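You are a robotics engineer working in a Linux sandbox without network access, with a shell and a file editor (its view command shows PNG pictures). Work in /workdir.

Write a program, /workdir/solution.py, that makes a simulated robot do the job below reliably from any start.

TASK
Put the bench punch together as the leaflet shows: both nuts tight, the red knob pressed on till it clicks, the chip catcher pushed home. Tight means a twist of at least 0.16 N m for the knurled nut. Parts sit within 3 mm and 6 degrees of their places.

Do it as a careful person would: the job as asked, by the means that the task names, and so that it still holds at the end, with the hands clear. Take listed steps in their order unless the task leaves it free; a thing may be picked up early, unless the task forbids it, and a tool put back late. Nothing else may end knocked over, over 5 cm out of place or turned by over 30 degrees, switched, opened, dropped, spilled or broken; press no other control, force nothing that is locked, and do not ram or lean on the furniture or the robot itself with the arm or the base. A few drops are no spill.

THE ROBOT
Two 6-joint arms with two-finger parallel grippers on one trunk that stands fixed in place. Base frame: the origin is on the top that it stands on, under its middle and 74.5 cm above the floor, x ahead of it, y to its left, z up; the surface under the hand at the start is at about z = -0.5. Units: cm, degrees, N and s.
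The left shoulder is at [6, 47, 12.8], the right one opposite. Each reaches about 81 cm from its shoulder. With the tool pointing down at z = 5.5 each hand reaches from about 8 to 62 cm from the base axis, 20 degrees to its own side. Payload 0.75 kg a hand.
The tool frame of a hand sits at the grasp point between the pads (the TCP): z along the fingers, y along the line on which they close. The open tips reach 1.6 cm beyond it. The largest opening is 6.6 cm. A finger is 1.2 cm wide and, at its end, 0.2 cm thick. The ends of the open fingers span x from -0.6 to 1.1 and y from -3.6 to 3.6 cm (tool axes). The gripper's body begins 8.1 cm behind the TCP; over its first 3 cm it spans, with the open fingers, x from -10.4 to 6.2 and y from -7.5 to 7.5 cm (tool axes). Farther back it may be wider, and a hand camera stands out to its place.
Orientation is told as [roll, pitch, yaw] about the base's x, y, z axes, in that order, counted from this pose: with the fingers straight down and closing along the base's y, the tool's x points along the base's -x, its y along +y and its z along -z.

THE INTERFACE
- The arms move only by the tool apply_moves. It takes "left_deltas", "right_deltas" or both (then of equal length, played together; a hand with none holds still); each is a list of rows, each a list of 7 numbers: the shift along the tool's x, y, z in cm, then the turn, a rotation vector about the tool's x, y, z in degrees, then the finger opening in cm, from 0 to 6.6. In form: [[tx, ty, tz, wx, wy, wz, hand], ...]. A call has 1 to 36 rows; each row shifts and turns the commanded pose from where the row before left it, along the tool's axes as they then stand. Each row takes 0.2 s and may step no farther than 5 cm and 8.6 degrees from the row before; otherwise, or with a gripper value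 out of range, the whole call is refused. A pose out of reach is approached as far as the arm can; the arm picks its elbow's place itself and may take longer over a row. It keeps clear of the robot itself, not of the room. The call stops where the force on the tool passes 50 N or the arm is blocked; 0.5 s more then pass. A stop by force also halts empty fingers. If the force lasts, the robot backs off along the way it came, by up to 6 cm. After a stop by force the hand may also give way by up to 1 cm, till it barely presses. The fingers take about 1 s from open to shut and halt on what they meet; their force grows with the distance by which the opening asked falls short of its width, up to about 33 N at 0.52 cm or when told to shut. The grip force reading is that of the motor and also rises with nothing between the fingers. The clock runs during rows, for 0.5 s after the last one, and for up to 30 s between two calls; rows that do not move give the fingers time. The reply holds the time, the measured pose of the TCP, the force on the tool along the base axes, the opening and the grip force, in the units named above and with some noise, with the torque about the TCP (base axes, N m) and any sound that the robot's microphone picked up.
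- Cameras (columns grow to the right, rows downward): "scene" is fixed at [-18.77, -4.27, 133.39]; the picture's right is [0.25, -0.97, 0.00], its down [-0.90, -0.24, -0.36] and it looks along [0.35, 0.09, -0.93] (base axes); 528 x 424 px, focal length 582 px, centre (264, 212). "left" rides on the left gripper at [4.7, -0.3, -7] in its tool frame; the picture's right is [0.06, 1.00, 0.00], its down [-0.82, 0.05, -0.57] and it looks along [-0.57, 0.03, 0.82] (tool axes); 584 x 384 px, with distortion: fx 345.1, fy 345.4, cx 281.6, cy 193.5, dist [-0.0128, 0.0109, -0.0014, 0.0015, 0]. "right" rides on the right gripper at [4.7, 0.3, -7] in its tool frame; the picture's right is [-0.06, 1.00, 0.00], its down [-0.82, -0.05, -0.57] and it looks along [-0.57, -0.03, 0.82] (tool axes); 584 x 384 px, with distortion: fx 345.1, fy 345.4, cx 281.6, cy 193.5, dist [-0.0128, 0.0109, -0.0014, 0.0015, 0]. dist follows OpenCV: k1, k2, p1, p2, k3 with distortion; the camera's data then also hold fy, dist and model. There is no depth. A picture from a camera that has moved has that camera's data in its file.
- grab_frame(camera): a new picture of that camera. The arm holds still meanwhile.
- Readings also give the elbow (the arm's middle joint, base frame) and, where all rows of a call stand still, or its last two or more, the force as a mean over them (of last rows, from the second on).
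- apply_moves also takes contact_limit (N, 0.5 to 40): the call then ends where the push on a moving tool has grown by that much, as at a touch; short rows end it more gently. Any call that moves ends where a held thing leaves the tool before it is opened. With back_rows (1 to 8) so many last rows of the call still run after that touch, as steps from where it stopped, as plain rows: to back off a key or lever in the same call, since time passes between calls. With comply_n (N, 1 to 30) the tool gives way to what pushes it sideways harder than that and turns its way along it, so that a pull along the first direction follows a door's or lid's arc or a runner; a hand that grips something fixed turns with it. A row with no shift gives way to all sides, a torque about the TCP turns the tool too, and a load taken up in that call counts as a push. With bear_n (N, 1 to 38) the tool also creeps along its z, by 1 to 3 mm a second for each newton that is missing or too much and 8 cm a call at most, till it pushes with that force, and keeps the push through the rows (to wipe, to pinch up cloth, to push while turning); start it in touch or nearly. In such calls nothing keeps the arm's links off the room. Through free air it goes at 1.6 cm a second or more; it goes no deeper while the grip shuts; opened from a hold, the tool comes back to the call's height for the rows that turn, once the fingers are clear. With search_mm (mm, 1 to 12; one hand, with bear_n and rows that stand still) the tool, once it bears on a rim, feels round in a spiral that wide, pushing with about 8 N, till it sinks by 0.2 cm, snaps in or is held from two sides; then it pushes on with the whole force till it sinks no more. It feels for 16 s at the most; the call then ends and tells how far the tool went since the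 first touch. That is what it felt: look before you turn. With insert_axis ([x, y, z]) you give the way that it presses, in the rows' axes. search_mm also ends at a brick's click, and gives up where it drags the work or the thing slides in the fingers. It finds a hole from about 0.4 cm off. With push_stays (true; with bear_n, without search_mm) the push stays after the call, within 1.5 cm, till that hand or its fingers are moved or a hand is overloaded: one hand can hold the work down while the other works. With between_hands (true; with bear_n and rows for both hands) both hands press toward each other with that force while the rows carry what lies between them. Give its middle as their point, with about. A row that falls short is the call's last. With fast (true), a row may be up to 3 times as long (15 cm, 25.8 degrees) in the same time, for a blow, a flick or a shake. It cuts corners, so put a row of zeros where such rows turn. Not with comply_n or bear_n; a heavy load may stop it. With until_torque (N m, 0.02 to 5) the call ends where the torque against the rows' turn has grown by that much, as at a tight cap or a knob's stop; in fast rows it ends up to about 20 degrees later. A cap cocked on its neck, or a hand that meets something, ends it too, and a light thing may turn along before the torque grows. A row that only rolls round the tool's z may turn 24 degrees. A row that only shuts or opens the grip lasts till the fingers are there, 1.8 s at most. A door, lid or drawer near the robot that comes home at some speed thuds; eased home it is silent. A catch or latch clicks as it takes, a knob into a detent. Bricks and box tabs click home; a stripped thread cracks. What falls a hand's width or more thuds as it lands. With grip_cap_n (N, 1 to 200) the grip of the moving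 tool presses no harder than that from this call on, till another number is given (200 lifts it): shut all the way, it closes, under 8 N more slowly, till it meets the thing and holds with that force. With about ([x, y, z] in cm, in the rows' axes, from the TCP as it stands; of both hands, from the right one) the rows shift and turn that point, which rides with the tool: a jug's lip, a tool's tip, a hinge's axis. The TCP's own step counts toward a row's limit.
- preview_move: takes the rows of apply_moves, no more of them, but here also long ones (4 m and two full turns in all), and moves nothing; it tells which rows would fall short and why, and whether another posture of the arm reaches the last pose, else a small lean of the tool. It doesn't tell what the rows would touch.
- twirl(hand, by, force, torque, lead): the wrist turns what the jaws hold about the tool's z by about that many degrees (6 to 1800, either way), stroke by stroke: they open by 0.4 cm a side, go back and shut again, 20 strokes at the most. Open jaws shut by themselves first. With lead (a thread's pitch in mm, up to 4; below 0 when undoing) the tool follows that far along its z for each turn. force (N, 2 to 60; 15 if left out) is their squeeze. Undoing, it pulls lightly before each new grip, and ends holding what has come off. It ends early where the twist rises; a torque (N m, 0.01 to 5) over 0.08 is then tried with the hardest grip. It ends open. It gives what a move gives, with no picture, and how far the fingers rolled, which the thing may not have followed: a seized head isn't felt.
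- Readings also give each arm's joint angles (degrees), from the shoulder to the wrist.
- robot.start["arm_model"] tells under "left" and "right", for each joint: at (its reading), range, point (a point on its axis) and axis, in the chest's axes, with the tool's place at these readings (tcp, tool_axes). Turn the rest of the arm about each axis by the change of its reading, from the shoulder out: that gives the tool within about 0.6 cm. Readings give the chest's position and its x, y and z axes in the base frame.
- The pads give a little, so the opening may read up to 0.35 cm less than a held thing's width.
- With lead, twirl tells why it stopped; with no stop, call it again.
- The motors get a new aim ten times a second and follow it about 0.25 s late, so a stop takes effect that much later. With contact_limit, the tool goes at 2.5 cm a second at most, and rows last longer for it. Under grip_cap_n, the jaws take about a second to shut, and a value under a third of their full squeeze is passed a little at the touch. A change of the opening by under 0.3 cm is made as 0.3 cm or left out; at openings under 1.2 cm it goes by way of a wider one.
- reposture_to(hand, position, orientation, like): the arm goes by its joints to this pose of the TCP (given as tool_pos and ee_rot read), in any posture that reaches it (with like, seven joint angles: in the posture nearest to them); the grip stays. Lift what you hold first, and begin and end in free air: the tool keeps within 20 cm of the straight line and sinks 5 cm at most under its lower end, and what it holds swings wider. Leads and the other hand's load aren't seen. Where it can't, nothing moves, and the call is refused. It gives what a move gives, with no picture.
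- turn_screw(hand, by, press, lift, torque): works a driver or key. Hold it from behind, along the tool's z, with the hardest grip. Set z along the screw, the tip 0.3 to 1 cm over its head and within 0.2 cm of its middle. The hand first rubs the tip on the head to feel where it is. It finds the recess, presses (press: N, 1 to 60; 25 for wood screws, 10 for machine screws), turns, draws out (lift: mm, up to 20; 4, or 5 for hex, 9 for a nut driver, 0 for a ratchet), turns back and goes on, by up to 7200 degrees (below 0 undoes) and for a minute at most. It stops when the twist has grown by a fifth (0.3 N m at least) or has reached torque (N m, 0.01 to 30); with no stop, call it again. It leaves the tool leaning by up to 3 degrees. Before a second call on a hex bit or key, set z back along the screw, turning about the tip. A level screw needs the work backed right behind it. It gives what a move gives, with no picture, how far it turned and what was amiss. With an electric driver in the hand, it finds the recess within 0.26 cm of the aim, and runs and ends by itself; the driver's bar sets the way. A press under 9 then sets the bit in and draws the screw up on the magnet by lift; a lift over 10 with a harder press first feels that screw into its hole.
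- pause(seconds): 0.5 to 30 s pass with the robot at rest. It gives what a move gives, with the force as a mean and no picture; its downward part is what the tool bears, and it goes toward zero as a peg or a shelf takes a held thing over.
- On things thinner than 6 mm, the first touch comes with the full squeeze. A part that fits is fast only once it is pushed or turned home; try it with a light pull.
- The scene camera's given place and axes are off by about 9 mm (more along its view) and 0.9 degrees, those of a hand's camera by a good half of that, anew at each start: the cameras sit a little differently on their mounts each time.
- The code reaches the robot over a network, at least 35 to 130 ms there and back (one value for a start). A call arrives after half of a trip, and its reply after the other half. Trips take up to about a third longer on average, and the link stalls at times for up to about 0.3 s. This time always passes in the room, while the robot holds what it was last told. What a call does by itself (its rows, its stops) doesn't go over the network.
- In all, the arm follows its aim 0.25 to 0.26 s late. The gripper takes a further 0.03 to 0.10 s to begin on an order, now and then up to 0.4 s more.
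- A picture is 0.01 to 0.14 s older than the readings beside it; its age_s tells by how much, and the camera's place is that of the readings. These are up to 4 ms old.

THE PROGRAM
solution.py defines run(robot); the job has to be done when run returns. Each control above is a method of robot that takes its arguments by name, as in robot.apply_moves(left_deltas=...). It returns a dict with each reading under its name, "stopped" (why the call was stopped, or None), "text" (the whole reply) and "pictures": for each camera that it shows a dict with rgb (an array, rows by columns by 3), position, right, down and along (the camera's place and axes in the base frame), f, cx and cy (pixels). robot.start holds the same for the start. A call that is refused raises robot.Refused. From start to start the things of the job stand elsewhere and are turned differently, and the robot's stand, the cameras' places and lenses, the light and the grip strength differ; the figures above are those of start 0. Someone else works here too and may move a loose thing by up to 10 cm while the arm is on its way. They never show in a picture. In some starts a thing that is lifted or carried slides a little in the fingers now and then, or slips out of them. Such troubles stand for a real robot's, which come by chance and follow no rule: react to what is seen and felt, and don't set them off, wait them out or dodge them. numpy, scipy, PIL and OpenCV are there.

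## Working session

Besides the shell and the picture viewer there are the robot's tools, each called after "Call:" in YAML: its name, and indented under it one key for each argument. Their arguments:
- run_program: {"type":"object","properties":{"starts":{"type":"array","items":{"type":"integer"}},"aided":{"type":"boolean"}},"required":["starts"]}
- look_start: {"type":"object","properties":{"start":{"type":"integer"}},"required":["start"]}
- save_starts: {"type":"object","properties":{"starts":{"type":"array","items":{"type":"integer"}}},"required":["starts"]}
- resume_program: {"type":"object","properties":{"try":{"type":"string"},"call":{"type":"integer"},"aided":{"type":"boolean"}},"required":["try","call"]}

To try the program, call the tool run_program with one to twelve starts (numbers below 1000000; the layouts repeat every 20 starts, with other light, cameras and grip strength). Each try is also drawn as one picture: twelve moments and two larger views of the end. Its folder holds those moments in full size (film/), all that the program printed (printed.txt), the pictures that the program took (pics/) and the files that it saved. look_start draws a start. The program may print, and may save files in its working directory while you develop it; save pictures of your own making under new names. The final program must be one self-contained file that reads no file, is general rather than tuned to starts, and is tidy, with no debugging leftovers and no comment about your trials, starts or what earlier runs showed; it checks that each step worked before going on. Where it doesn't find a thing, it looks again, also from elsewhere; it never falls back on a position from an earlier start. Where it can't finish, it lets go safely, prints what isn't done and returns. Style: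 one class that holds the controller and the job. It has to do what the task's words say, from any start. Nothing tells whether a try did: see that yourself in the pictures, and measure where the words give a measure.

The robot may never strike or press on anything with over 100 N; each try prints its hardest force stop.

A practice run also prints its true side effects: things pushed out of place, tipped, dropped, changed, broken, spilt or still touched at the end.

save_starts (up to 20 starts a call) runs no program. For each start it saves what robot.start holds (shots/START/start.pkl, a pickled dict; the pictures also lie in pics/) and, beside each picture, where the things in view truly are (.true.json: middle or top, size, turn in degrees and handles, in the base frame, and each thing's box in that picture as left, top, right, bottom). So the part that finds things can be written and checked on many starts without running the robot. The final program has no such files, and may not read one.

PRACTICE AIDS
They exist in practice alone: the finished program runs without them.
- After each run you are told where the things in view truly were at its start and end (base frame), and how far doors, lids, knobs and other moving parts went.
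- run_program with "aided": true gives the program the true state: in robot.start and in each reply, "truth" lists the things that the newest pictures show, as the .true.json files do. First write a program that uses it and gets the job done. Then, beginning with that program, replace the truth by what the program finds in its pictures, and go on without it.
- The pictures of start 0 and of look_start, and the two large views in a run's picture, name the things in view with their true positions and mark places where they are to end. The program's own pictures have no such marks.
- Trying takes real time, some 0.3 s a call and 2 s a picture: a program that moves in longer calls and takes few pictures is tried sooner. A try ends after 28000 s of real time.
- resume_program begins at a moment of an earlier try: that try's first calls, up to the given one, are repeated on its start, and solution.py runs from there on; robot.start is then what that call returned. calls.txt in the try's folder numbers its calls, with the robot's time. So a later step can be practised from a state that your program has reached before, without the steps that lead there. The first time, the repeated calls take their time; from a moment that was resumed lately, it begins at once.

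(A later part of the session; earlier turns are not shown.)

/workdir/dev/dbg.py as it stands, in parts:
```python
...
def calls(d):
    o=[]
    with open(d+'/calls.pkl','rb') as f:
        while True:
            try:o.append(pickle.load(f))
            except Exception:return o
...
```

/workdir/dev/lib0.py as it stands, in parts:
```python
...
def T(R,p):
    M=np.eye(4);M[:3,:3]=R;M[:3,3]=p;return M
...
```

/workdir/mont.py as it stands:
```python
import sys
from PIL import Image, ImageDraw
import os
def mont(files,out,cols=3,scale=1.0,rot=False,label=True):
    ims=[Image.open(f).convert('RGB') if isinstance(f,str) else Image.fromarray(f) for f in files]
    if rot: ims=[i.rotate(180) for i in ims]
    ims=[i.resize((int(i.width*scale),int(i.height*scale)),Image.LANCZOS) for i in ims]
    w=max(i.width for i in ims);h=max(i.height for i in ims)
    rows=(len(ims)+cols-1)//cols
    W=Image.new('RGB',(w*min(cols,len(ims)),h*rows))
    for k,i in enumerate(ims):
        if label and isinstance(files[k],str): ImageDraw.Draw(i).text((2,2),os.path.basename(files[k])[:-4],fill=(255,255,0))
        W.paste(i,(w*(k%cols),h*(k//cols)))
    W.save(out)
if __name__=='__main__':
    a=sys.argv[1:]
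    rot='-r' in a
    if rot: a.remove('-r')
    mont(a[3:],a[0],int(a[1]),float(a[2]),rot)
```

```bash
cd /workdir && cat src/g_see.py
```

```text
    # ------------------------------------------------------------------------ looking

    def look(self, hand):
        picture = self.robot.grab_frame(camera=hand.name)["pictures"][hand.name]
        view = make_view(picture)
        view.hand, view.read = hand, inverse(hand.chain, camera_pose(picture) @ hand.told_mount)
        view.load = self.load_of(hand)
        if view.read is None:
            view.read = hand.read
        mask_fingers(view, hand.finger_mount, hand.width)
        return view

    def camera(self, view):
        """The pose of the bench in a view's camera frame."""
        if view.hand is None:
            return view.fixed
        return view.hand.mount @ inv(forward(view.hand.chain, view.read + view.hand.offsets))

    def stance(self, hand, point, lean, roll, spin):
        """An orientation of the tool at a point: leaning away from the shoulder and sideways, spun about itself."""
        return turn(EZ, heading(point - hand.chain.shoulder)) @ turn(EX, roll) @ turn(EY, 180 - lean) @ turn(EZ, spin)

    def effort(self, hand, joints):
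        return np.abs(joints - self.joints(hand)).max() / 100

    def look_at(self, hand, point, distance, cost, ignore=()):
        """Take a picture of a point from the free place with the least cost(line of sight, tool pose), if any."""
        options, lens = [], inv(hand.mount)
        for angles in itertools.product((-10, 5, 20, 35, 50), (-20, 0, 20), range(-160, 161, 20)):
            pose = self.stance(hand, point, *angles)
            pose = shift(point - apply(pose @ lens, EZ * distance)) @ pose
            joints = self.solve(hand, pose)
            if joints is not None:
                options.append((cost((pose @ lens)[:3, 2], pose) + self.effort(hand, joints), joints, pose @ lens))
        for _, joints, eye in sorted(options, key=lambda option: option[0]):
            sight_line = point + np.outer(np.arange(2.5, distance, 0.5), -eye[:3, 2])
            if (self.room_at(sight_line, ignore).min() > 0.3
                    and self.clearances(hand, [joints], hand.width, self.load_of(hand)).min() > TRAVEL_GAP
                    and self.route(hand, joints) is not None and not self.fouls_stand(hand, joints, OPEN)):
                self.travel(hand, joints)
                return [self.look(hand)]
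        return []

    def fit(self, thing, views, pose, spread, reaches=(8, 5, 3, 2, 2), pivot=None):
        """Fit a thing to the views; spread counts along the axes of the pivot, or else along the thing's own."""
        pivot, sightings = pose if pivot is None else pivot, []
        for view in views:
            camera = self.camera(view)
            view.blockers = [(other, inv(camera @ other.pose)) for other in self.things if other.pose is not None]
            if view.load:
                view.blockers.append((view.load[0], inv(view.hand.mount @ view.load[1])))
            sightings.append((view, thing, camera, inv(pivot) @ pose))
            if thing is self.base:
                sightings += [(view, rider, camera, inv(pivot) @ pose @ STEPS[rider.step].seat)
                              for rider in self.all_of("guide", "bar") if rider.step is not None]
        found = fit_pose(pivot, sightings, spread, reaches)
        found.kind, found.pose = thing.kind, found.pose @ inv(pivot) @ pose
        found.merit = found.count * (1 - 0.4 / max(found.share, 0.01)) * thing.shape.spacing * (1 + 0.4 * (thing.kind == "spring"))
        return found

    def match(self, shape, views, poses, offsets, blur, detail=70):
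        """Try each pose at all offsets; returns (score, pose at its best offset) with the best first."""
        cameras, ranking = [self.camera(view) for view in views], []
        for pose in poses:
            sums, counts = np.zeros((2, len(offsets)))
            for view, camera in zip(views, cameras):
                placed, steps = camera @ pose, offsets @ camera[:3, :3].T
                middles = apply(placed, shape.middle) + steps
                ahead = np.all(np.abs(middles[:, :2]) < middles[:, 2:] * [0.85, 0.6] + norm(shape.high - shape.middle), axis=1)
                if not ahead.any():
                    continue
                points, tangents = outline(shape, apply(inv(placed), -steps[ahead].mean(0)))
                if len(points):
                    chosen = np.linspace(0, len(points) - 1, detail).astype(int)
                    fits, seen = match_shifts(view, apply(placed, points[chosen]), tangents[chosen] @ placed[:3, :3].T,
                                              steps[ahead], blur)
                    sums[ahead] += fits
                    counts[ahead] += seen
            scores = sums / (counts + 0.5 * detail * np.sqrt(len(views)) + 1)
            ranking.append((scores.max(), shift(offsets[scores.argmax()]) @ pose))
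        return sorted(ranking, key=lambda entry: -entry[0])

    # ------------------------------------------------------------------------ calibration

    def calibrate_mount(self, hand):
        """Find where the camera really sits from the fingers in its picture."""
        fingers, view = finger_edges(hand.width), make_view(self.robot.start["pictures"][hand.name])
        told, offsets = hand.told_mount, lattice(span(1.6, 0.08), span(1.6, 0.08), span(2.4, 0.2))
        fits, _ = match_shifts(view, apply(told, fingers.shape.points[::3]),
                               fingers.shape.tangents[::3] @ told[:3, :3].T, offsets, 2.5)
        hand.mount = hand.finger_mount = fit_pose(shift(offsets[fits.argmax()]) @ told,
                                                  [(view, fingers, np.eye(4), np.eye(4))], [0.4] * 3 + [0.3] * 3).pose

    def sight(self, thing, view, guesses, reaches=(10, 6, 4, 3, 2, 2)):
        """Note where one picture shows a fixture, as a clue to the errors of the joints' readings."""
        self.sightings = [old for old in self.sightings if old.read is not view.read or old.thing is not thing]
        found = max((self.fit(thing, [view], guess, [1.5] * 3 + [4] * 3, reaches) for guess in guesses),
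                    key=lambda fit: fit.count * fit.share)
        if found.share > 0.45 and found.count > 70:
            noise = found.covariance + np.diag([0.05] * 3 + [0.15] * 3) ** 2
            self.sightings.append(Record(thing=thing, hand=view.hand, read=view.read, seen=self.camera(view) @ found.pose,
                                         whiten=inv(np.linalg.cholesky(noise))))
            if thing.pose is None:
                thing.pose = self.on_table(found.pose)

    def adjust(self):
        """Solve for the joint offsets, camera mounts, table height and fixture poses that explain all sightings."""
        fixtures = self.all_of(*FIXTURES)
        spread = np.r_[np.tile([2.0] * 6 + [0.05] * 3 + [0.3] * 3, 2), 1.0, [100.0] * 3 * len(fixtures)]
        for tolerance in (100, 30, 10, 4, 4, 4):
            strayed = np.hstack([np.r_[hand.offsets, to_twist(inv(hand.finger_mount) @ hand.mount)] for hand in self.hands]
                                + [self.table + 0.5, np.zeros(3 * len(fixtures))])
            slopes, gaps = [np.diag(1 / spread)], [-strayed / spread]
            for sighting in self.sightings:
                hand, pose = sighting.hand, sighting.thing.pose
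                *frames, tool = link_frames(hand.chain, sighting.read + hand.offsets)
                slope, arm, place = np.zeros((6, len(spread))), 12 * (hand is self.hands[1]), 25 + 3 * FIXTURES.index(sighting.thing.kind)
                for joint, (link, axis) in enumerate(zip(frames, JOINT_AXES)):
                    slope[:, arm + joint] = -adjoint(inv(pose) @ link)[:, 3 + axis]
                slope[:, arm + 6:arm + 12] = adjoint(inv(pose) @ tool)
                slope[[2, 0, 1, 5], [24, place, place + 1, place + 2]] = 1
                gap = sighting.whiten @ to_twist(inv(hand.mount @ inv(tool) @ pose) @ sighting.seen)
                sighting.error = norm(gap)
                weight = (1 + (sighting.error / tolerance) ** 2) ** -0.5
                slopes.append(weight * sighting.whiten @ slope)
                gaps.append(weight * gap)
            step = np.linalg.lstsq(np.vstack(slopes), np.hstack(gaps), rcond=None)[0]
            for hand, change in zip(self.hands, step[:24].reshape(2, 12)):
                hand.offsets, hand.mount = hand.offsets + change[:6], hand.mount @ from_twist(change[6:])
            self.table += step[24]
            for thing, (x, y, yaw) in zip(fixtures, step[25:].reshape(-1, 3)):
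                if thing.pose is not None:
                    thing.pose = thing.pose @ from_twist([x, y, step[24], 0, 0, yaw])

    def calibrate_arm(self, hand):
        """Look at the base from many sides and learn from it how far the joints are from their readings."""
        base, middle, views = self.base, np.array([28, 0, self.table]), []
        for distance, *angles in ((38, 25, 0, 150), (29, 20, 20, 100), (30, 5, 0, 40), (34, 5, -20, -20),
                                  (26, 25, 20, -80), (24, 40, -15, -150)):
            point = middle if base.pose is None else apply(base.pose, EZ * DECK_Z)
            wish = self.stance(hand, point, *np.multiply(angles, (1, -SIDES[hand.name], -SIDES[hand.name])))
            for view in self.look_at(hand, point, distance, lambda _, pose: 9 * norm((pose - wish)[:3, :3]), [base]):
                if base.pose is None:
                    poses, reach = [shift(middle) @ turn(EZ, yaw) for yaw in range(0, 360, 5)], 16
                else:
                    poses, reach = [base.pose @ turn(EZ, yaw) for yaw in span(12, 4)], 6
                ranking = self.match(base.shape, [view], poses, lattice(span(reach, 0.5), span(reach, 0.5)), 3, 200)
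                self.sight(base, view, [pose for _, pose in ranking[:reach // 2]])
                self.adjust()
                views.append(view)
        if base.pose is None:
            raise RuntimeError("the base was not found")
        for view in views:
            self.sight(base, view, [base.pose], (5, 3, 2, 2))
        self.adjust()
        log("calibrated", hand.name, hand.offsets, self.table, np.array([s.error for s in self.sightings]))  #dbg
        return views

    # ------------------------------------------------------------------------ finding things

    def floor_at(self, points):
        """The height of what lies under each point: the table, a board, the base or a flat part."""
        heights = np.full(len(points), self.table)
        for thing in self.all_of(*FIXTURES, *FLAT):
            if thing.pose is not None:
                local = apply(inv(thing.pose), np.c_[points[:, :2], heights])[:, :2]
                for box in thing.shape.boxes:
                    inside = np.all((local > box[:2, 0]) & (local < box[:2, 1]), axis=1)
                    top = local @ thing.pose[2, :2] + thing.pose[2, 2] * box[2, 1] + thing.pose[2, 3]
                    heights = np.where(inside, np.maximum(heights, top), heights)
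        return heights

    def views_of(self, point, views, most):
        """The views that show a point best: near, and with its surroundings in the picture."""
        ranking = []
        for view in views:
            local = apply(self.camera(view), point + lattice(span(1.5, 1.5), span(1.5, 1.5)))
            view.blockers = [(thing, inv(self.camera(view) @ thing.pose))
                             for thing in self.all_of("base", "leaflet") if thing.pose is not None]
            ranking.append((in_sight(view, local).mean() ** 2 / norm(local[4]), view))
        return [view for worth, view in sorted(ranking, key=lambda entry: -entry[0])[:most] if worth > 0.008]

    def warmth(self, points, views):
        """How much redder than blue the views show each point: near 1 for yellow and red, 0 for grey."""
        sums, counts = np.zeros((2, len(points)))
        for view in views:
            local, view.blockers = apply(self.camera(view), points), []
            red, _, blue = np.float32(sample(view.rgb, project(view, local))).T
            seen = in_sight(view, local)
            sums, counts = sums + seen * (red - blue) / (red + 10), counts + seen
        return sums / np.maximum(counts, 1)

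    def find_leaflet(self, views):
        """Find the leaflet that stands behind the work, so that the arms keep clear of it."""
        leaflet = self.all_of("leaflet")[0]
        poses = [turn(EZ, yaw - 90) @ turn(EX, 61) for yaw in span(30, 2)]
        offsets = lattice(np.arange(32, 66, 0.6), span(36, 0.6), [self.table + 0.4])
        best = max((self.fit(leaflet, views, pose, [0.5] * 3 + [1] * 3)
                    for _, pose in self.match(leaflet.shape, views, poses, offsets, 4, 150)[:5]), key=lambda fit: fit.merit)
        log("leaflet", best.share, best.merit, best.pose[:3, 3])  #dbg
        if best.merit > max(10, leaflet.merit):
            leaflet.pose, leaflet.merit = best.pose, best.merit

    def strange_edges(self, view, opaque):
        """For each pixel: direction and curl of the edges that no known thing explains, and whether the bench shows."""
        camera, view.blockers = self.camera(view), []
        known = [thing for thing in self.things if thing.pose is not None]
        rows, columns = np.indices(view.free.shape)[:, 2::4, 2::4]
        rays = np.c_[columns.ravel(), rows.ravel(), np.ones(rows.size)] @ inv(view.lens).T * 90
        clear = np.uint8(apply(inv(camera), unit(rays) * 46)[:, 2] < self.table)
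        for thing in [Record(kind="stand", shape=STAND, pose=np.eye(4))] + known:
            if thing.kind in ("stand", "leaflet", *opaque):
                back = inv(camera @ thing.pose)
                clear[hidden_by(thing.shape, apply(back, rays), back[:3, 3], 1.5 if thing.kind == "leaflet" else 0.35)] = 0
        free = view.free * cv2.resize(clear.reshape(rows.shape), view.free.shape[::-1])
        edges = np.float32(edge_field(view, 0)) * free[..., None]
        for thing in known:
            for pixel in visible_edges(view, thing, camera @ thing.pose)[1]:
                cv2.circle(edges, np.round(pixel).astype(int).tolist(), 5, (0, 0), -1)
        strength = norm(edges, axis=2, keepdims=True)
        spread = cv2.GaussianBlur(np.dstack([edges, strength]) * strength ** 2 / 1e4, (0, 0), 9)
        curl = spread[..., 2] - norm(spread[..., :2], axis=2)
        return np.dstack([cv2.GaussianBlur(edges, (0, 0), 5) * 12, (curl - np.median(curl)) * free, free])

    def overviews(self, views, heights, opaque=SOLID):
        """The strange edges of all views merged as if seen from far above, once for each height over the table."""
        downward = frame(np.c_[-EY, -EX, -EZ], [30, 0, 1000 + self.table])
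        lens, totals = np.array([[4000, 0, 240], [0, 4000, 128], [0, 0, 1.0]]), np.zeros((len(heights), 256, 480, 4))
        for view in views:
            edges, link = self.strange_edges(view, opaque), self.camera(view) @ downward
            edges[..., :2] = edges[..., :2] @ turn(EZ, 2 * heading([link[0, 0] + link[1, 1], link[1, 0] - link[0, 1]]))[:2, :2]
            for total, height in zip(totals, heights):
                warp = view.lens @ (link[:3, :3] @ inv(lens) * (1000 - height) + np.outer(link[:3, 3], EZ))
                total += cv2.warpPerspective(edges, warp, (480, 256), flags=cv2.WARP_INVERSE_MAP)
        rows, columns = np.indices((256, 480)).reshape(2, -1)
        points = apply(downward, np.c_[columns, rows, np.ones(len(rows))] @ inv(lens).T * 1000)
        return [Record(hand=None, fixed=inv(downward), lens=lens, points=points,
                       fields={1: np.int16(np.dstack([2 * mean[..., :2] * (mean[..., 3:] > 0), np.ones((256, 480))]))},
                       density=cv2.GaussianBlur(mean[..., 2], (0, 0), 1.5).ravel())
                for mean in totals / (totals[..., 3:] + 0.7)]

    def settle_flat(self, thing, views, pose):
        """The best fit of a board or a flat part near a pose; a part may lean on something."""
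        free, views = thing.kind in FLAT, self.views_of(pose[:3, 3], views, 6)
        offsets = lattice(span(2.4, 0.3), span(1.2, 0.3), span(1.2 * free, 0.3)) @ pose[:3, :3].T
        poses = [pose @ about(thing.shape.middle, turn(EX, roll) @ turn(EY, pitch))
                 for roll in span(30 * free, 10) for pitch in span(4 * free, 4)]
        guesses = [pose] + [guess for _, guess in self.match(thing.shape, views, poses, offsets, 3, 100)[:3]]
        spread = [1] * 3 + [0.2 + 6 * free] * 2 + [4]
        best = max((self.fit(thing, views, guess, spread) for guess in guesses), key=lambda fit: fit.merit)
        if thing.kind == "catcher":
            guesses = [best.pose @ shift(nudge) @ about(1.135 * EY, turn(EZ, yaw))
                       for yaw in (0, 180) for nudge in (0 * EZ, *0.2 * np.eye(3), *-0.2 * np.eye(3))]
            best = max((self.fit(thing, views, guess, spread, (4, 3, 2, 2)) for guess in guesses), key=lambda fit: fit.merit)
        return best

    def find_flat(self, thing, views):
        """Search the views for a board or a flat part, anywhere and turned any way."""
        thing.pose, top, ranking, fits = None, np.median(thing.shape.boxes[:1 + 3 * (thing.kind == "catcher"), 2, 1]), [], []
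        lifts = np.array([0.0] if thing.kind in BOARDS else [0, 0.8, 1.7])
        turns = [turn(EZ, yaw) for yaw in range(0, 180 if thing.kind in ("bar", "guide") else 360, 3)]
        offsets = lattice(np.arange(8, 58, 0.7), span(56, 0.7), [self.table])
        if thing.kind in FLAT:
            offsets = offsets[(self.warmth(offsets + 2 * EZ, views) > 0.4) == (thing.kind == "bar")]
        for lift, overview in zip(lifts, self.overviews(views, lifts + top)):
            ranking += self.match(thing.shape, [overview], turns, offsets + lift * EZ, 1, 80)
        while ranking and len(fits) < 6:
            _, pose = max(ranking, key=lambda entry: entry[0])
            ranking = [entry for entry in ranking if norm((entry[1] - pose)[:2] * [10, 0, 0, 1]) > 1.5]
            fits.append(self.settle_flat(thing, views, pose))
            fits[-1].merit *= fits[-1].pose[2, 3] > self.table - 0.4
        best = max(fits, key=lambda fit: fit.merit)
        log("flat", thing.kind, best.share, np.array([f.merit for f in fits]), best.pose[:3, 3])  #dbg
        if best.merit > 10:
            thing.pose = best.pose

    def identify(self, views, spot):
        """The best fit of any round part, lying in any way, to what the views show at a spot."""
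        views, fits = self.views_of(spot, views, 4), []
        if not views:
            return None
        floors = np.unique(np.round(self.floor_at(spot + lattice(span(1.6, 0.8), span(1.6, 0.8))), 1))[:3]
        blur = 2 if norm(apply(self.camera(views[0]), spot)) > 20 else 3
        for kind, rests in RESTS.items():
            part, steps = make_thing(kind), span(1.6, 0.2) * (1.5 if kind == "knob" else 1)
            offsets = lattice(spot[0] + steps, spot[1] + steps, floors)
            poses = [resting(part.shape, turn(EZ, 360 * i / count) @ turn(EY, tilt)) for tilt, count in rests for i in range(count)]
            for _, pose in self.match(part.shape, views, poses, offsets, blur, 48)[:4]:
                fits.append(self.fit(part, views, pose, [0.5] * 3 + [10, 10, 0.01], (6, 4, 3, 2, 2)))
        fits.sort(key=lambda fit: -fit.merit)
        dbg.fits = fits  #dbg
        return fits[0]

    def gather(self, views, opaque=SOLID):
        """Add to the known things the round parts that the views show where edges curl for no known reason."""
        tried = [np.zeros(3)]
        for _ in range(4):
            overviews = self.overviews(views, (0.8, 1.8, 3.0) if opaque is SOLID else (1.8, 4.0, 6.5), opaque)
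            points, density = overviews[0].points, np.max([overview.density for overview in overviews], axis=0)
            density *= (points[:, 0] > 1) & (cdist(points, tried).min(1) > 1.3)
            for _ in range(7):
                if density.max() < 1.2 or sum(part.merit > SURE for part in self.all_of(*ROUND)) >= ROUND_PARTS:
                    return
                tried.append(points[density.argmax()])
                found = self.identify(views, np.r_[tried[-1][:2], self.floor_at(tried[-1][None]) + 1])
                log("spot", density.max(), tried[-1][:2], found and (found.kind, round(found.merit), round(float(found.share), 2)))  #dbg
                density *= norm(points - tried[-1], axis=1) > 3.2
                if found and found.merit > SURE / 2:
                    self.note(make_thing(found.kind, found.pose, found.merit))

    def note(self, part):
        """Keep a newly seen round part in mind; of two that would fill the same room, the surer one stays."""
        core = 0.8 * part.shape.points + 0.2 * part.shape.middle
        rivals = [other for other in self.all_of(*ROUND) if other.pose is not None and other is not part
                  and distance_to(other.shape, apply(inv(other.pose) @ part.pose, core)).min() < 0]
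        if all(rival.merit < part.merit for rival in rivals):
            self.forget(part, *rivals)
            self.things.append(part)

    def forget(self, *parts):
        self.things = [thing for thing in self.things if not any(thing is part for part in parts)]

    def survey(self, hand, places, facing=0):
        """Pictures from above of the places (x, y), if need be with the camera facing a given way along x."""
        self.park(self.other(hand))
        hand.opening = OPEN
        return [view for x, y in places for view in self.look_at(
            hand, np.array([x, y, self.table]), 29, lambda sight, _: 6 * abs(sight[2] + 0.9) - 4 * facing * sight[0],
            self.all_of(*BOARDS, *SOLID))]

    def learn_bench(self):
        """Calibrate both arms and find out where everything lies."""
        views = []
        for hand in self.hands:
            self.calibrate_mount(hand)
        for hand in self.hands:
            self.park(self.other(hand))
            self.find_leaflet(self.calibrate_arm(hand))
            views += self.survey(hand, SURVEY * [1, SIDES[hand.name]])
        for view in views:
            self.sight(self.base, view, [self.base.pose])
        self.adjust()
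        for kind in ("parts board", "bar", "catcher", "bar board", "guide"):
            self.find_flat(self.all_of(kind)[0], views)
        for reaches in ((10, 6, 4, 3, 2, 2), (4, 3, 2)):
            for board in self.lying(*BOARDS):
                board.pose = self.on_table(board.pose)
                for view in views:
                    self.sight(board, view, [board.pose], reaches)
            self.adjust()
        for part in self.lying(*FLAT):
            part.pose = self.fit(part, self.views_of(part.pose[:3, 3], views, 5), part.pose, [0.5] * 3 + [3] * 3).pose
        log("bench", self.hands[0].offsets, self.hands[1].offsets, self.table, self.base.pose[:2, 3], heading(self.base.pose[:, 0]))  #dbg
        self.sightings = []
        self.gather(views)

    def lying(self, *kinds):
        """The things of these kinds that lie loose at a known place."""
        return [thing for thing in self.all_of(*kinds) if thing.pose is not None and thing.step is None]

    def on_table(self, pose):
        return shift(pose[:2, 3], self.table) @ turn(EZ, heading(pose[:3, 0]))

    def nearer_hand(self, point):
        return min(self.hands, key=lambda hand: norm(hand.chain.shoulder - point) + 0.5 * norm(self.tool(hand)[:3, 3] - point))

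    def close_view(self, hand, part, views):
        """One more picture of a part from near by, from a side that the views do not show yet."""
        sights = [inv(self.camera(view))[:3, 2] for view in views]
        self.park(self.other(hand))
        hand.opening = OPEN
        return self.look_at(hand, middle_of(part), 24 if part.kind in FLAT else 15, lambda sight, _: (
            3 * abs(sight[2] + 0.75) + 5 * sum(max(0, sight @ other - 0.7) for other in sights)), [part])

    def inspect(self, part):
        """Look at a loose part until it is plain what it is and how it lies; False if it is not there."""
        spot, pose, kind, views, found = middle_of(part), part.pose, part.kind, [], None
        for count in range(1, 5):
            views += self.close_view(self.nearer_hand(spot), part, views)
            if count > 1:
                part.pose = None
                found = self.settle_flat(part, views, pose) if kind in FLAT else self.identify(views, spot)
                part.pose = pose
                if found and (found.merit > 11 or found.merit < count):
                    break
        log("inspect", kind, len(views), *((found.kind, found.share, found.merit, "tilt", angle_between(found.pose[:3, 2], EZ), found.pose[:3, 3], (found.pose - pose)[:3, 3]) if found else ()))  #dbg
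        if not found or found.merit < 7:
            self.lose(part, spot)
            return False
        part.kind, part.shape, part.pose, part.merit = found.kind, SHAPES[found.kind], found.pose, SURE + 2 * found.merit
        if kind in ROUND:
            self.note(part)
        return part.kind == kind

    def lose(self, part, spot):
        self.last_seen[part.kind], part.pose, part.step = spot, None, None
        if part.kind in ROUND:
            self.forget(part)

    def missing(self, kind):
        """How many of the parts of a kind that are still to be fitted lie at no known place."""
        return sum(STEPS[number].kind == kind for number in self.open_steps()) - len(self.lying(kind))

    def comb(self, kind, views):
        """Search the views for a missing part, and take a closer look at doubtful things."""
        if kind in FLAT:
            return self.find_flat(self.all_of(kind)[0], views)
        for opaque in (SOLID, ROUND):
            if self.missing(kind) > 0:
                self.gather(views, opaque)
                self.clear_doubts(kind)

    def clear_doubts(self, kind):
        for part in self.lying(*ROUND):
            if kind in ROUND and part.merit <= SURE and self.missing(kind) > 0:
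                self.inspect(part)

    def search(self, kind):
        """Look for a missing part: around where it was last seen, among the doubtful things, then everywhere."""
        spot = self.last_seen.pop(kind, None)
        if spot is not None and self.missing(kind) > 0:
            self.comb(kind, self.survey(self.nearer_hand(spot), spot[:2] + [(0, 0), (-7, -7), (-7, 7), (7, 7), (7, -7)]))
        if not self.lying(kind):
            self.clear_doubts(kind)
        for facing in (1, -1):
            if not self.lying(kind):
                self.comb(kind, [view for hand in self.hands
                                 for view in self.survey(hand, WIDE_SURVEY * [1, SIDES[hand.name]], facing)])
        if not self.lying(kind):
            raise RuntimeError("no %s was found" % kind)

    def track_base(self, views, reach=1.5):
        """Follow the base, which slides easily; returns its pose as these views show it."""
        base, steps = self.base, span(reach, 0.08 + reach / 40)
        poses = [base.pose @ turn(EZ, yaw) for yaw in span(4 * reach, 1.5 + reach / 6)]
        guesses = [pose for _, pose in self.match(base.shape, views, poses, lattice(steps, steps), 3, 400)[:2]]
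        stayed, *moved = [self.fit(base, views, guess, [0.15, 0.15, 0.06, 0.3, 0.3, 0.5]) for guess in [base.pose] + guesses]
        found = max(moved + [stayed], key=lambda fit: max(1.15 * fit.merit + 3, 11) if fit is stayed else fit.merit)
        log("  base", found.share, found.count, found is stayed, to_twist(inv(base.pose) @ found.pose))  #dbg
        if found.merit < -6:
            raise RuntimeError("the base is not where it was")
        if found.merit < 2:
            return base.pose
        base.pose = self.on_table(found.pose)
        for thing in self.things:
            if thing.step is not None:
                thing.pose = base.pose @ STEPS[thing.step].seat
        return found.pose
```

```bash
cd /workdir && cat src/b_edges.py; cat build.py; cat dev/dbg.py dev/x_full.py dev/sub.py dev/rg.sh
```

```text
# ---------------------------------------------------------------------------- shapes and their edges

def make_shape(boxes=(), rods=(), rings=(), lines=(), spacing=0.3):
    """A rigid thing made of boxes (x0, x1, y0, y1, z0, z1) and upright rods (x, y, r, z0, z1).

    rings (x, y, r, z) and lines (from, to) are further edges, such as the mouths of holes.
    """
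    boxes, rods = np.reshape(boxes, (-1, 3, 2)).astype(float), np.reshape(rods, (-1, 5)).astype(float)
    shape = Record(boxes=boxes, rods=rods, spacing=spacing)
    points, tangents = [], []

    def along(a, b):
        count = max(2, int(norm(b - a) / spacing))
        return a + np.outer((np.arange(count) + 0.5) / count, b - a)

    for box, axis, i, j in itertools.product(boxes, range(3), (0, 1), (0, 1)):
        u, v = (axis + 1) % 3, (axis + 2) % 3
        ends = np.zeros((2, 3))
        ends[:, axis], ends[:, u], ends[:, v] = box[axis], box[u, i], box[v, j]
        edge = along(*ends)
        filled = sum(distance_to(shape, edge + a * np.eye(3)[u] + b * np.eye(3)[v]) < 0
                     for a in (-0.02, 0.02) for b in (-0.02, 0.02))
        points.append(edge[filled % 2 == 1])
        tangents.append(np.tile(np.eye(3)[axis], (len(points[-1]), 1)))
    for a, b in np.reshape(lines, (-1, 2, 3)).astype(float):
        points.append(along(a, b))
        tangents.append(np.tile(unit(b - a), (len(points[-1]), 1)))
    for x, y, radius, z in [*rings, *((*rod[:3], z) for rod in rods for z in rod[3:])]:
        angles = np.linspace(0, 2 * np.pi, max(20, int(2 * np.pi * radius / spacing)), endpoint=False)
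        outward = np.c_[np.cos(angles), np.sin(angles), 0 * angles]
        points.append([x, y, z] + radius * outward)
        tangents.append(np.cross(EZ, outward))
    shape.points, shape.tangents = np.vstack(points), np.vstack(tangents)
    shape.low, shape.high = shape.points.min(0), shape.points.max(0)
    shape.middle = (shape.low + shape.high) / 2
    return shape


def distance_to(shape, points):
    """Signed distance from points in the shape's own frame to its surface."""
    nearest = np.full(len(points), np.inf)
    excesses = [np.maximum(box[:, 0] - points, points - box[:, 1]) for box in shape.boxes]
    excesses += [np.c_[np.hypot(points[:, 0] - x, points[:, 1] - y) - radius,
                       np.maximum(z0 - points[:, 2], points[:, 2] - z1)] for x, y, radius, z0, z1 in shape.rods]
    for excess in excesses:
        nearest = np.minimum(nearest, norm(np.maximum(excess, 0), axis=1) + np.minimum(excess.max(1), 0))
    return nearest


def hidden_by(shape, points, eye, margin):
    """Which of the points the shape, grown by margin, hides from the eye (all in the shape's frame)."""
    rays = eye - points
    rays[np.abs(rays) < 1e-9] = 1e-9
    hidden = np.zeros(len(points), bool)
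    for box in shape.boxes:
        a, b = (box[:, 0] - margin - points) / rays, (box[:, 1] + margin - points) / rays
        hidden |= np.maximum(np.minimum(a, b).max(1), 0) < np.minimum(np.maximum(a, b).min(1), 1)
    for x, y, radius, z0, z1 in shape.rods:
        offset, square = points[:, :2] - [x, y], (rays[:, :2] ** 2).sum(1)
        middle = -(offset * rays[:, :2]).sum(1) / square
        half = np.sqrt(np.maximum(middle ** 2 - ((offset ** 2).sum(1) - (radius + margin) ** 2) / square, 0))
        a, b = (z0 - margin - points[:, 2]) / rays[:, 2], (z1 + margin - points[:, 2]) / rays[:, 2]
        hidden |= (np.maximum(np.maximum(np.minimum(a, b), middle - half), 0)
                   < np.minimum(np.minimum(np.maximum(a, b), middle + half), 1))
    return hidden


def outline(shape, eye):
    """Points and tangents of the edges that a shape shows to an eye given in its own frame."""
    points, tangents = [shape.points], [shape.tangents]
    for x, y, radius, z0, z1 in shape.rods:
        offset = eye[:2] - [x, y]
        if norm(offset) > 1.5 * radius:
            count = max(2, int((z1 - z0) / shape.spacing))
            heights = z0 + (np.arange(count) + 0.5) / count * (z1 - z0)
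            for side in (-1, 1):
                angle = np.arctan2(offset[1], offset[0]) + side * np.arccos(radius / norm(offset))
                points.append([x + radius * np.cos(angle), y + radius * np.sin(angle), 0] + np.outer(heights, EZ))
                tangents.append(np.tile(EZ, (count, 1)))
    points, tangents = np.vstack(points), np.vstack(tangents)
    seen = ~hidden_by(shape, points, eye, -0.015)
    return points[seen], tangents[seen]


# ---------------------------------------------------------------------------- fitting shapes to pictures

def make_view(picture):
    """An undistorted picture, with its tones in linear light: brightness and two colour differences."""
    lens = np.array([[picture["f"], 0, picture["cx"] - 0.5],
                     [0, picture.get("fy", picture["f"]), picture["cy"] - 0.5], [0, 0, 1]])
    rgb = np.asarray(picture["rgb"], np.float32)
    if "dist" in picture:
        maps = cv2.initUndistortRectifyMap(lens, np.asarray(picture["dist"], float), None, lens,
                                           rgb.shape[1::-1], cv2.CV_32FC1)
        rgb = np.clip(cv2.remap(rgb, *maps, cv2.INTER_CUBIC, borderMode=cv2.BORDER_REPLICATE), 0, 255)
    red, green, blue = cv2.split(cv2.GaussianBlur(rgb ** 2, (0, 0), 0.7))
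    tones = cv2.merge([(red + 2 * green + blue) / 4, 1.2 * (red - blue), 1.2 * (green - (red + blue) / 2)])
    return Record(rgb=np.uint8(rgb), tones=tones, lens=lens, free=np.ones(rgb.shape[:2], np.uint8),
                  blockers=[], fields={})


def as_contrast(change, brightness):
    """A change of tone scaled so that edges in the shade count as much as those in the light."""
    level = np.sqrt(brightness + 25)
    return change / (2 * level * (level + 60))


def camera_pose(picture):
    axes = np.c_[picture["right"], picture["down"], picture["along"]]
    return frame(Rotation.from_matrix(axes).as_matrix(), picture["position"])


def project(view, points):
    return points[..., :2] / np.maximum(points[..., 2:], 0.1) * view.lens.diagonal()[:2] + view.lens[:2, 2]


def sample(image, pixels, border=cv2.BORDER_REPLICATE):
    pixels = np.asarray(pixels, np.float32)
    values = cv2.remap(image, pixels.reshape(len(pixels), -1, 2), None, cv2.INTER_LINEAR, borderMode=border)
    return values.reshape(pixels.shape[:-1] + image.shape[2:])


def in_sight(view, points, own=None):
    """Which points (camera frame) lie in the picture, hidden neither by the fingers nor by a known thing."""
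    seen = points[:, 2] > 2
    if seen.any():
        seen &= sample(view.free, project(view, points), cv2.BORDER_CONSTANT) > 0
    for thing, thing_from_camera in view.blockers:
        if thing is not own and seen.any():
            seen[seen] = ~hidden_by(thing.shape, apply(thing_from_camera, points[seen]), thing_from_camera[:3, 3], 0.03)
    return seen


def visible_edges(view, thing, camera_from_thing):
    """Edge points of a thing that a view should show: (own frame, pixels, normals in the picture)."""
    points, tangents = outline(thing.shape, inv(camera_from_thing)[:3, 3])
    local = apply(camera_from_thing, points)
    seen = in_sight(view, local, thing)
    points, local = points[seen], local[seen]
    pixels = project(view, local)
    run = unit(project(view, local + 0.01 * tangents[seen] @ camera_from_thing[:3, :3].T) - pixels)
    return points, pixels, run[:, ::-1] * [-1, 1]


def edge_strength(view, pixels, normals, reach):
    """Change of tone and brightness at each edge point, every half pixel from -reach to reach along its normal."""
    offsets = np.arange(-reach - 0.5, reach + 0.75, 0.5)
    spots = pixels[:, None] + offsets[:, None] * normals[:, None]
    run = (normals[:, ::-1] * [1, -1])[:, None]
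    profile = sum(sample(view.tones, spots + side * run) for side in (-1.2, 0, 1.2)) / 3
    return offsets[1:-1], norm(profile[:, 2:] - profile[:, :-2], axis=2), profile[:, 2:-2, 0]


def nearest_edges(view, pixels, normals, reach):
    """For each edge point, how far along its normal the likeliest real edge lies, and a weight for it."""
    offsets, strength, brightness = edge_strength(view, pixels, normals, reach)
    left, middle, right = strength[:, :-2], strength[:, 1:-1], strength[:, 2:]
    contrast = np.minimum(as_contrast(middle, brightness), 0.15)
    merit = np.where((middle >= left) & (middle > right) & (contrast > 0.012), np.sqrt(contrast), 0)
    best = np.arange(len(pixels)), np.argmax(merit * np.exp(-(offsets[1:-1] / reach) ** 2), axis=1)
    bend = np.minimum(left[best] - 2 * middle[best] + right[best], -1e-6)
    found = offsets[1:-1][best[1]] + np.clip(0.25 * (left[best] - right[best]) / bend, -0.25, 0.25)
    return found, np.minimum(merit[best] ** 2 / 0.05, 1)


def fit_pose(pose, sightings, spread, reaches=(8, 5, 3, 2, 2), prior=None):
    """Adjust a pose until model edges lie on the edges in the pictures.

    A sighting (view, thing, before, after) has the thing at before @ pose @ after in the view's camera frame.
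    spread is how far (cm, degrees, along the pose's own axes) the result may plausibly lie from prior.
    Returns the pose, the share of edge points that met an edge, their number, and the covariance.
    """
    prior = pose if prior is None else prior
    stiffness = np.diag(1 / np.asarray(spread, float) ** 2)
    result = Record(pose=pose, share=0.0, count=0, covariance=inv(stiffness))
    for reach in reaches:
        slopes, gaps, weights = [], [], []
        for view, thing, before, after in sightings:
            mount = before @ pose
            points, pixels, normals = visible_edges(view, thing, mount @ after)
            if len(points):
                points = apply(after, points)
                local = apply(mount, points)
                pull = normals * view.lens.diagonal()[:2] / local[:, 2:]
                pull = np.c_[pull, -(pull * local[:, :2]).sum(1) / local[:, 2]] @ mount[:3, :3]
                gap, weight = nearest_edges(view, pixels, normals, reach)
                slopes.append(np.c_[pull, np.cross(points, pull) * DEG])
                gaps.append(gap)
                weights.append(weight)
        if not gaps:
            break
        slopes, gaps, weights = np.vstack(slopes), np.hstack(gaps), np.hstack(weights)
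        strayed, step, noise = to_twist(inv(prior) @ pose), np.zeros(6), max(1.0, reach / 3)
        for scale in np.maximum(np.array([1, 0.5, 0.3, 0.2, 0.2]) * reach, 0.5):
            trust = weights / (1 + ((gaps - slopes @ step) / scale) ** 2) ** 2 / noise ** 2
            normal = slopes.T @ (slopes * trust[:, None]) + stiffness
            step = np.linalg.solve(normal, slopes.T @ (trust * gaps) - stiffness @ strayed)
        pose = pose @ from_twist(step)
        met = np.sqrt(weights) * (np.abs(gaps - slopes @ step) < 1.0)
        result = Record(pose=pose, share=met.mean(), count=met.sum(), covariance=inv(normal))
    return result


def edge_field(view, blur):
    """Thin edges as vectors at twice their angle, smeared out by blur pixels, for coarse matching."""
    if not view.fields:
        gx, gy = (cv2.Scharr(view.tones, -1, i, 1 - i, scale=1 / 32) for i in (1, 0))
        doubled = np.dstack([(gx * gx - gy * gy).sum(2), 2 * (gx * gy).sum(2)])
        strength = as_contrast(np.sqrt(norm(doubled, axis=2)), view.tones[..., 0])
        angle = np.arctan2(doubled[..., 1], doubled[..., 0]) / 2
        grid, across = np.dstack(np.indices(angle.shape)[::-1]), np.dstack([np.cos(angle), np.sin(angle)])
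        near = np.maximum(*(sample(strength, grid + side * across) for side in (-1, 1)))
        far = np.minimum(*(sample(strength, grid + side * across) for side in (-3, 3)))
        crest = (strength >= near) * np.sqrt(np.clip((strength - far - 0.008) / 0.04, 0, 1))
        view.fields[0] = np.int8(100 * unit(doubled) * (crest * view.free)[..., None])
    if blur not in view.fields:
        smeared = cv2.GaussianBlur(np.float32(view.fields[0]), (0, 0), blur) * blur * 2.5
        view.fields[blur] = np.int16(np.dstack([smeared * view.free[..., None], view.free]))
    return view.fields[blur]


def match_shifts(view, points, tangents, offsets, blur):
    """How well edge points (camera frame) meet the picture's edges at each offset: (sum of fits, points in sight)."""
    field, sums, counts = edge_field(view, blur), [], []
    (fx, _, cx), (_, fy, cy), _ = view.lens.tolist()
    points, (tx, ty, tz) = np.float32(points), np.float32(tangents).T
    for batch in np.array_split(np.float32(offsets), 1 + len(offsets) // 500):
        x, y, z = (batch[:, i, None] + points[:, i] for i in range(3))
        x, y = x / np.maximum(z, 0.01), y / np.maximum(z, 0.01)
        columns, rows, du, dv = x * fx + cx, y * fy + cy, tx - tz * x, ty - tz * y
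        found = cv2.remap(field, columns, rows, cv2.INTER_NEAREST)
        fits = (found[..., 0] * (dv * dv - du * du) - found[..., 1] * 2 * du * dv) / (du * du + dv * dv + 1e-9)
        sums.append(np.minimum(fits / 100, 1).sum(1))
        counts.append(found[..., 2].sum(1))
    return np.hstack(sums), np.hstack(counts)


def lattice(xs, ys, zs=(0,)):
    return np.stack(np.meshgrid(xs, ys, zs, indexing="ij"), -1).reshape(-1, 3).astype(float)


def span(limit, step):
    return np.arange(-round(limit / step), round(limit / step) + 1) * step
"""build.py            -> final solution.py (no debug lines)
   build.py dev [exp]  -> solution.py with logging, run() taken from dev/<exp>.py"""
import sys,glob
def text(dev):
    s=''.join(open(f).read() for f in sorted(glob.glob('/workdir/src/*.py')))
    if dev: return "import os,sys;os.environ['OPENBLAS_NUM_THREADS']='1';sys.path.insert(0,'/workdir/dev');import dbg;from dbg import log;"+s
    return ''.join(l for l in s.splitlines(True) if not l.rstrip().endswith('#dbg'))
if __name__=='__main__':
    dev=len(sys.argv)>1
    s=text(dev)
    if dev: s+='\n\n'+open('/workdir/dev/%s.py'%(sys.argv[2] if len(sys.argv)>2 else 'x_full')).read()
    compile(s,'solution.py','exec');open('/workdir/solution.py','w').write(s);print(len(s.splitlines()),'lines')
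import os,pickle,time,numpy as np,cv2
cv2.setNumThreads(1)
_S={'A':None,'n':0}
def fmt(a):
    if isinstance(a,(float,np.floating)): return '%.2f'%a
    if isinstance(a,np.ndarray): return '['+' '.join('%.2f'%x for x in a.ravel())+']'
    return str(a)
def log(*a):
    A=_S['A'];t=A.reply['time'] if A else 0
    line='%4d %5.0f %4.0f '%(_S['n'],t,time.process_time())+' '.join(fmt(x) for x in a)
    if _S.get('echo'): print(line)
    else: open('log.txt','a').write(line+'\n')
def state(A):
    ix=lambda t:None if t is None else [o is t for o in A.things].index(True)
    return dict(table=A.table,things=[{k:v for k,v in vars(t).items() if k not in('shape','views')} for t in A.things],
        hands=[{**{k:v for k,v in vars(h).items() if k not in('held',)},'held':ix(h.held)} for h in A.hands])
def restore(A,s):
    A.table=s['table']
    mk=type(A).__init__.__globals__['make_thing'];A.things=[mk(d['kind']) for d in s['things']];A.base=A.all_of('base')[0]
    for t,d in zip(A.things,s['things']): vars(t).update(d)
    for h,d in zip(A.hands,s['hands']):
        vars(h).update(d);h.held=None if d['held'] is None else A.things[d['held']]
def keep(A,hand,picture): pass
class Spy:
    """records every call with the controller's state before it"""
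    def __init__(s,robot,first=None):
        s.r=robot;s.start=robot.start;s.Refused=robot.Refused;s.truth={}
        s.f=open('calls.pkl','wb');pickle.dump(dict(n=0,name='start',reply=robot.start,first=first),s.f);s.last=robot.start.get('truth')
    def __getattr__(s,name):
        def call(**kw):
            st=pickle.dumps(state(_S['A'])) if _S['A'] else None
            r=getattr(s.r,name)(**kw);_S['n']+=1
            if r.get('truth'): s.last=r['truth']
            q=dict(r);q['pictures']={c:{k:v for k,v in p.items() if k!='rgb'} for c,p in (r.get('pictures') or {}).items()}
            pickle.dump(dict(n=_S['n'],name=name,kw=kw,reply=q,state=st),s.f);s.f.flush()
            extra=[l for l in r['text'].split('\n') if l.strip() and not l.startswith(('left_','right_','chest','time')) and 'joints allow' not in l]
            if name!='grab_frame' and (extra or r['stopped']): log('  >>',name,r['stopped'],' / '.join(extra)[:400])
            return r
        return call
def calls(d):
    o=[]
    with open(d+'/calls.pkl','rb') as f:
        while True:
            try:o.append(pickle.load(f))
            except Exception:return o
KIND={'bench punch base':'base','chip catcher':'catcher','guide block':'guide','press bar':'bar','die bush':'bush','punch spring':'spring','cutter pin':'pin','knurled nut':'nut','palm knob':'knob','punch parts board':'parts board','punch bar board':'bar board','punch leaflet':'leaflet'}
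def resume(robot,cls,run,n):
    """controller as it stood after call n of an earlier run"""
    C=calls('/workdir/runs/'+run);now=robot.start
    first=C[0].get('first') or C[0]['reply']
    spy=Spy(robot,first);spy.start=first;A=cls(spy)
    c=([c for c in C if c['n']==n+1] or C[-1:])[0];restore(A,pickle.loads(c['state']))
    for h,d in zip(A.hands,pickle.loads([c for c in C if c['n']==n][0]['state'])['hands']): h.aim,h.play,h.opening=d['aim'],d['play'],d['opening']
    A.take_readings([c for c in C if c['n']<=n and 'left_tool_pos' in c['reply']][-1]['reply']);_S['A']=A;_S['n']=n
    return A
def truth(A,kind):
    L=getattr(A.robot,'last',None) or [];b=[t for t in L if KIND[t['name']]=='base']
    if not b: return ''
    a=np.radians(b[0]['yaw']);R=np.array([[np.cos(a),np.sin(a),0],[-np.sin(a),np.cos(a),0],[0,0,1]]);o=np.r_[b[0]['centre'][:2],b[0]['foot_top_z'][0]]
    R=A.base.pose[:3,:3].T
    P=[(R@(t['centre']-o),(t['tilt'],t['yaw'])) for t in L if KIND[t['name']]==kind]
    return 'TRUE '+' '.join(fmt(p)+'t%d y%d'%t for p,t in P if abs(p[0])<14 and abs(p[1])<12)+' base '+fmt(o-A.base.pose[:3,3])
def trace():
    import traceback;return traceback.format_exc()
import traceback
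def run(robot):
    robot=dbg.Spy(robot);A=PunchAssembler(robot);dbg._S['A']=A
    try: A.assemble()
    except Exception: log(traceback.format_exc());print('EXC')
def sub(f,a,b):
    f='/workdir/'+f;s=open(f).read();assert s.count(a)==1,(f,a,s.count(a));open(f,'w').write(s.replace(a,b))
def between(f,a,b,new):
    f='/workdir/'+f;s=open(f).read();i=s.index(a);j=s.index(b,i) if b else len(s);open(f,'w').write(s[:i]+new+s[j:])
#!/bin/bash
# rg.sh run from to [exclude] [width]
awk -v a=$2 -v b=$3 '$1+0>=a && $1+0<=b' /workdir/runs/$1/log.txt | grep -v -E "spot|every row|None stops so far|${4:-sneak}" | sed -E 's/^( *[0-9]+) +[0-9]+ +[0-9]+ /\1 /; s/-0\.00/0/g; s/ 0\.00/ 0/g' | cut -c1-${5:-150}
```

```bash
cd /workdir && cat dev/v.py | head -90; cat > dev/t_time.py <<'E'
import sys,dbg,collections,numpy as np
C=dbg.calls('/workdir/runs/'+sys.argv[1]);T=collections.Counter();N=collections.Counter();t0=0
for c in C[1:]:
    t=c['reply'].get('time')
    if t is None: N[c['name']]+=1;continue
    kw=c['kw'];rows=len(kw.get('left_deltas') or kw.get('right_deltas') or [])
    T['rows']+=0.2*rows;T['settle']+=0.5*(rows>0);rest=t-t0-0.2*rows-0.5*(rows>0)
    T['rest>3' if rest>3 else 'rest '+c['name']]+=rest;N[c['name']]+=1;t0=t
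print({k:round(v) for k,v in T.items()},dict(N),t0)
E
python3 dev/t_time.py 030_start0; tail -2 runs/030_start0/log.txt; grep -E "DONE|bench|TROUB" runs/030_start0/log.txt | cut -c1-100
```

```text
import sys,pickle,glob; sys.path.insert(0,'/workdir'); sys.path.insert(0,'/workdir/dev')
import numpy as np, cv2
from mont import mont
from lib0 import *
np.set_printoptions(precision=3,suppress=True,linewidth=170)
def load(n,k=0):
    return pickle.load(open(sorted(glob.glob(f'/workdir/runs/{n:03d}_*/data.pkl'))[k],'rb'))
def show(ims,cols=3,scale=1.0,rot=True,out='/workdir/tmp/a.png',gamma=0.7,labels=None):
    o=[]
    for k,i in enumerate(ims):
        i=(255*(np.asarray(i)/255.)**gamma).astype(np.uint8)
        if rot: i=np.ascontiguousarray(i[::-1,::-1])
        if labels is not None: cv2.putText(i,str(labels[k]),(2,14),0,0.5,(255,255,0),1)
        o.append(i)
    mont(o,out,cols,scale)
def src():
    import build
    t=build.text(True);open('/workdir/tmp/built.py','w').write(t);g={}
    exec(compile(t,'/workdir/tmp/built.py','exec'),g)
    return {k:v for k,v in g.items() if not k.startswith('__')}
def draw(view,pix,box=None,zoom=2,colors=((255,0,0),(0,255,0),(0,255,255),(255,0,255),(255,255,0))):
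    im=np.clip(view.rgb,0,255).astype(np.uint8)
    if box is not None:
        x0,y0,w,h=[int(b) for b in box]
        im=cv2.copyMakeBorder(im,1000,1000,1000,1000,cv2.BORDER_CONSTANT)[y0+1000:y0+1000+h,x0+1000:x0+1000+w]
    else: x0=y0=0
    im=cv2.resize(im,None,fx=zoom,fy=zoom,interpolation=cv2.INTER_CUBIC)
    for k,P in enumerate(pix):
        for u,v in P:
            u=int(round((u-x0+.5)*zoom-.5));v=int(round((v-y0+.5)*zoom-.5))
            if 0<=u<im.shape[1] and 0<=v<im.shape[0]: im[v:v+1+(zoom>=2),u:u+1+(zoom>=2)]=colors[k%len(colors)]
    return im
class Still:
    Refused=ValueError
    def __init__(s,start): s.start=start
def at(run,n,G):
    """controller as it stood before call n"""
    import dbg
    C=dbg.calls('/workdir/runs/'+run);first=C[0].get('first') or C[0]['reply']
    A=G['PunchAssembler'](Still(first));c=[c for c in C if c['n']==n][0];dbg.restore(A,pickle.loads(c['state']));dbg._S['echo']=True
    return A,c,C
def replay(run,G,upto=None):
    """controller (state at the end or before call upto) and all hand views of a run; view.n = call number"""
    import dbg,os
    C=dbg.calls('/workdir/runs/'+run);first=C[0].get('first') or C[0]['reply']
    A=G['PunchAssembler'](Still(first));dbg._S['echo']=True
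    c=[c for c in C if c.get('state') and (upto is None or c['n']<=upto)][-1];dbg.restore(A,pickle.loads(c['state']))
    files=[f for f in sorted(glob.glob(f'/workdir/runs/{run}/pics/*.png'),key=lambda f:int(os.path.basename(f).split('_')[0])) if not os.path.basename(f).startswith('000_')]
    grabs=[c for c in C if c['name']=='grab_frame'];files=files[len(files)-len(grabs):] if C[0].get('first') else files
    class V(dict):
        def __missing__(s,n):
            c,f=s.idx[n];cam=c['kw']['camera'];p=dict(c['reply']['pictures'][cam]);p['rgb']=cv2.imread(f)[:,:,::-1]
            v=G['make_view'](p);v.n=n;v.file=f;v.picture=p;v.hand=None;v.load=None;v.fixed=np.linalg.inv(G['camera_pose'](p))
            if cam!='scene':
                S=pickle.loads(c['state']);st=S['hands'][cam=='right'];h=A.hands[cam=='right']
                v.hand,v.read,v.width=h,G['inverse'](h.chain,G['camera_pose'](p)@h.told_mount),st['width']
                v.load=None if st['held'] is None else (G['make_thing'](S['things'][st['held']]['kind']),st['grip'])
                G['mask_fingers'](v,h.finger_mount,st['width'])
            s[n]=v;return v
    views=V();views.idx={c['n']:(c,f) for c,f in zip(grabs,files)}
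    return A,views,C
def closeups(run):
    """[(kind, seed point, [call numbers of views])] and the survey's call numbers"""
    import dbg
    C=dbg.calls('/workdir/runs/'+run);g=[c['n'] for c in C if c['name']=='grab_frame' and c['kw']['camera']!='scene']
    sc=[c['n'] for c in C if c['name']=='grab_frame' and c['kw']['camera']=='scene'][-1];out=[]
    for l in open(f'/workdir/runs/{run}/log.txt'):
        w=l.replace('[','').replace(']','').split()
        if len(w)>6 and w[3]=='VIEW' and int(w[5]): out.append((w[4],np.array(w[6:9],float),[n for n in g if n<=int(w[0])][-int(w[5]):]))
    return out,[n for n in g if n<sc],sc
def crop(A,G,v,p,pix=(),size=5.5,out=200):
    q=G['apply'](A.camera(v),p);c=G['project'](v,q);w=int(size*345/q[2]);return cv2.resize(draw(v,pix,(c[0]-w/2,c[1]-w/2,w,w),out/w),(out,out),interpolation=cv2.INTER_NEAREST)
{'rows': 1338, 'settle': 360, 'rest apply_moves': 182, 'rest>3': 83} {'apply_moves': 721, 'grab_frame': 201, 'preview_move': 22} 1962.6
 943  1957  197 confirm catcher 0.72 44.50 0.15 [0.08 0.15 0.03 1.19 -0.10 0.31] TRUE [0.04 -2.21 1.60]t0 y-175 base [-0.25 0.27 0.01]
 943  1957  197 DONE 11 catcher
  62   109   38 bench [0.02 0.05 -0.15 -0.89 -1.05 -1.41] [-0.12 0.05 -0.14 -0.75 0.45 2.05] -0.51 [
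 129   278   88 DONE 0 bush
 143   310   91 TROUBLE 1 there is no room for the hand at the bush
 179   379   97 DONE 1 bush
 218   466  100 DONE 2 guide
 255   544  106 TROUBLE 3 the spring does not sit right
 284   603  111 DONE 3 spring
 321   673  117 TROUBLE 4 the spring does not sit right
 360   761  128 TROUBLE 4 the spring does not sit right
 393   829  135 DONE 4 spring
 427   894  139 DONE 5 pin
 461   960  143 DONE 6 pin
 505  1049  147 DONE 7 bar
 674  1403  160 DONE 8 nut
 711  1481  176 TROUBLE 9 no clear way for the right arm
 842  1752  187 DONE 9 nut
 882  1834  192 DONE 10 knob
 943  1957  197 DONE 11 catcher
```

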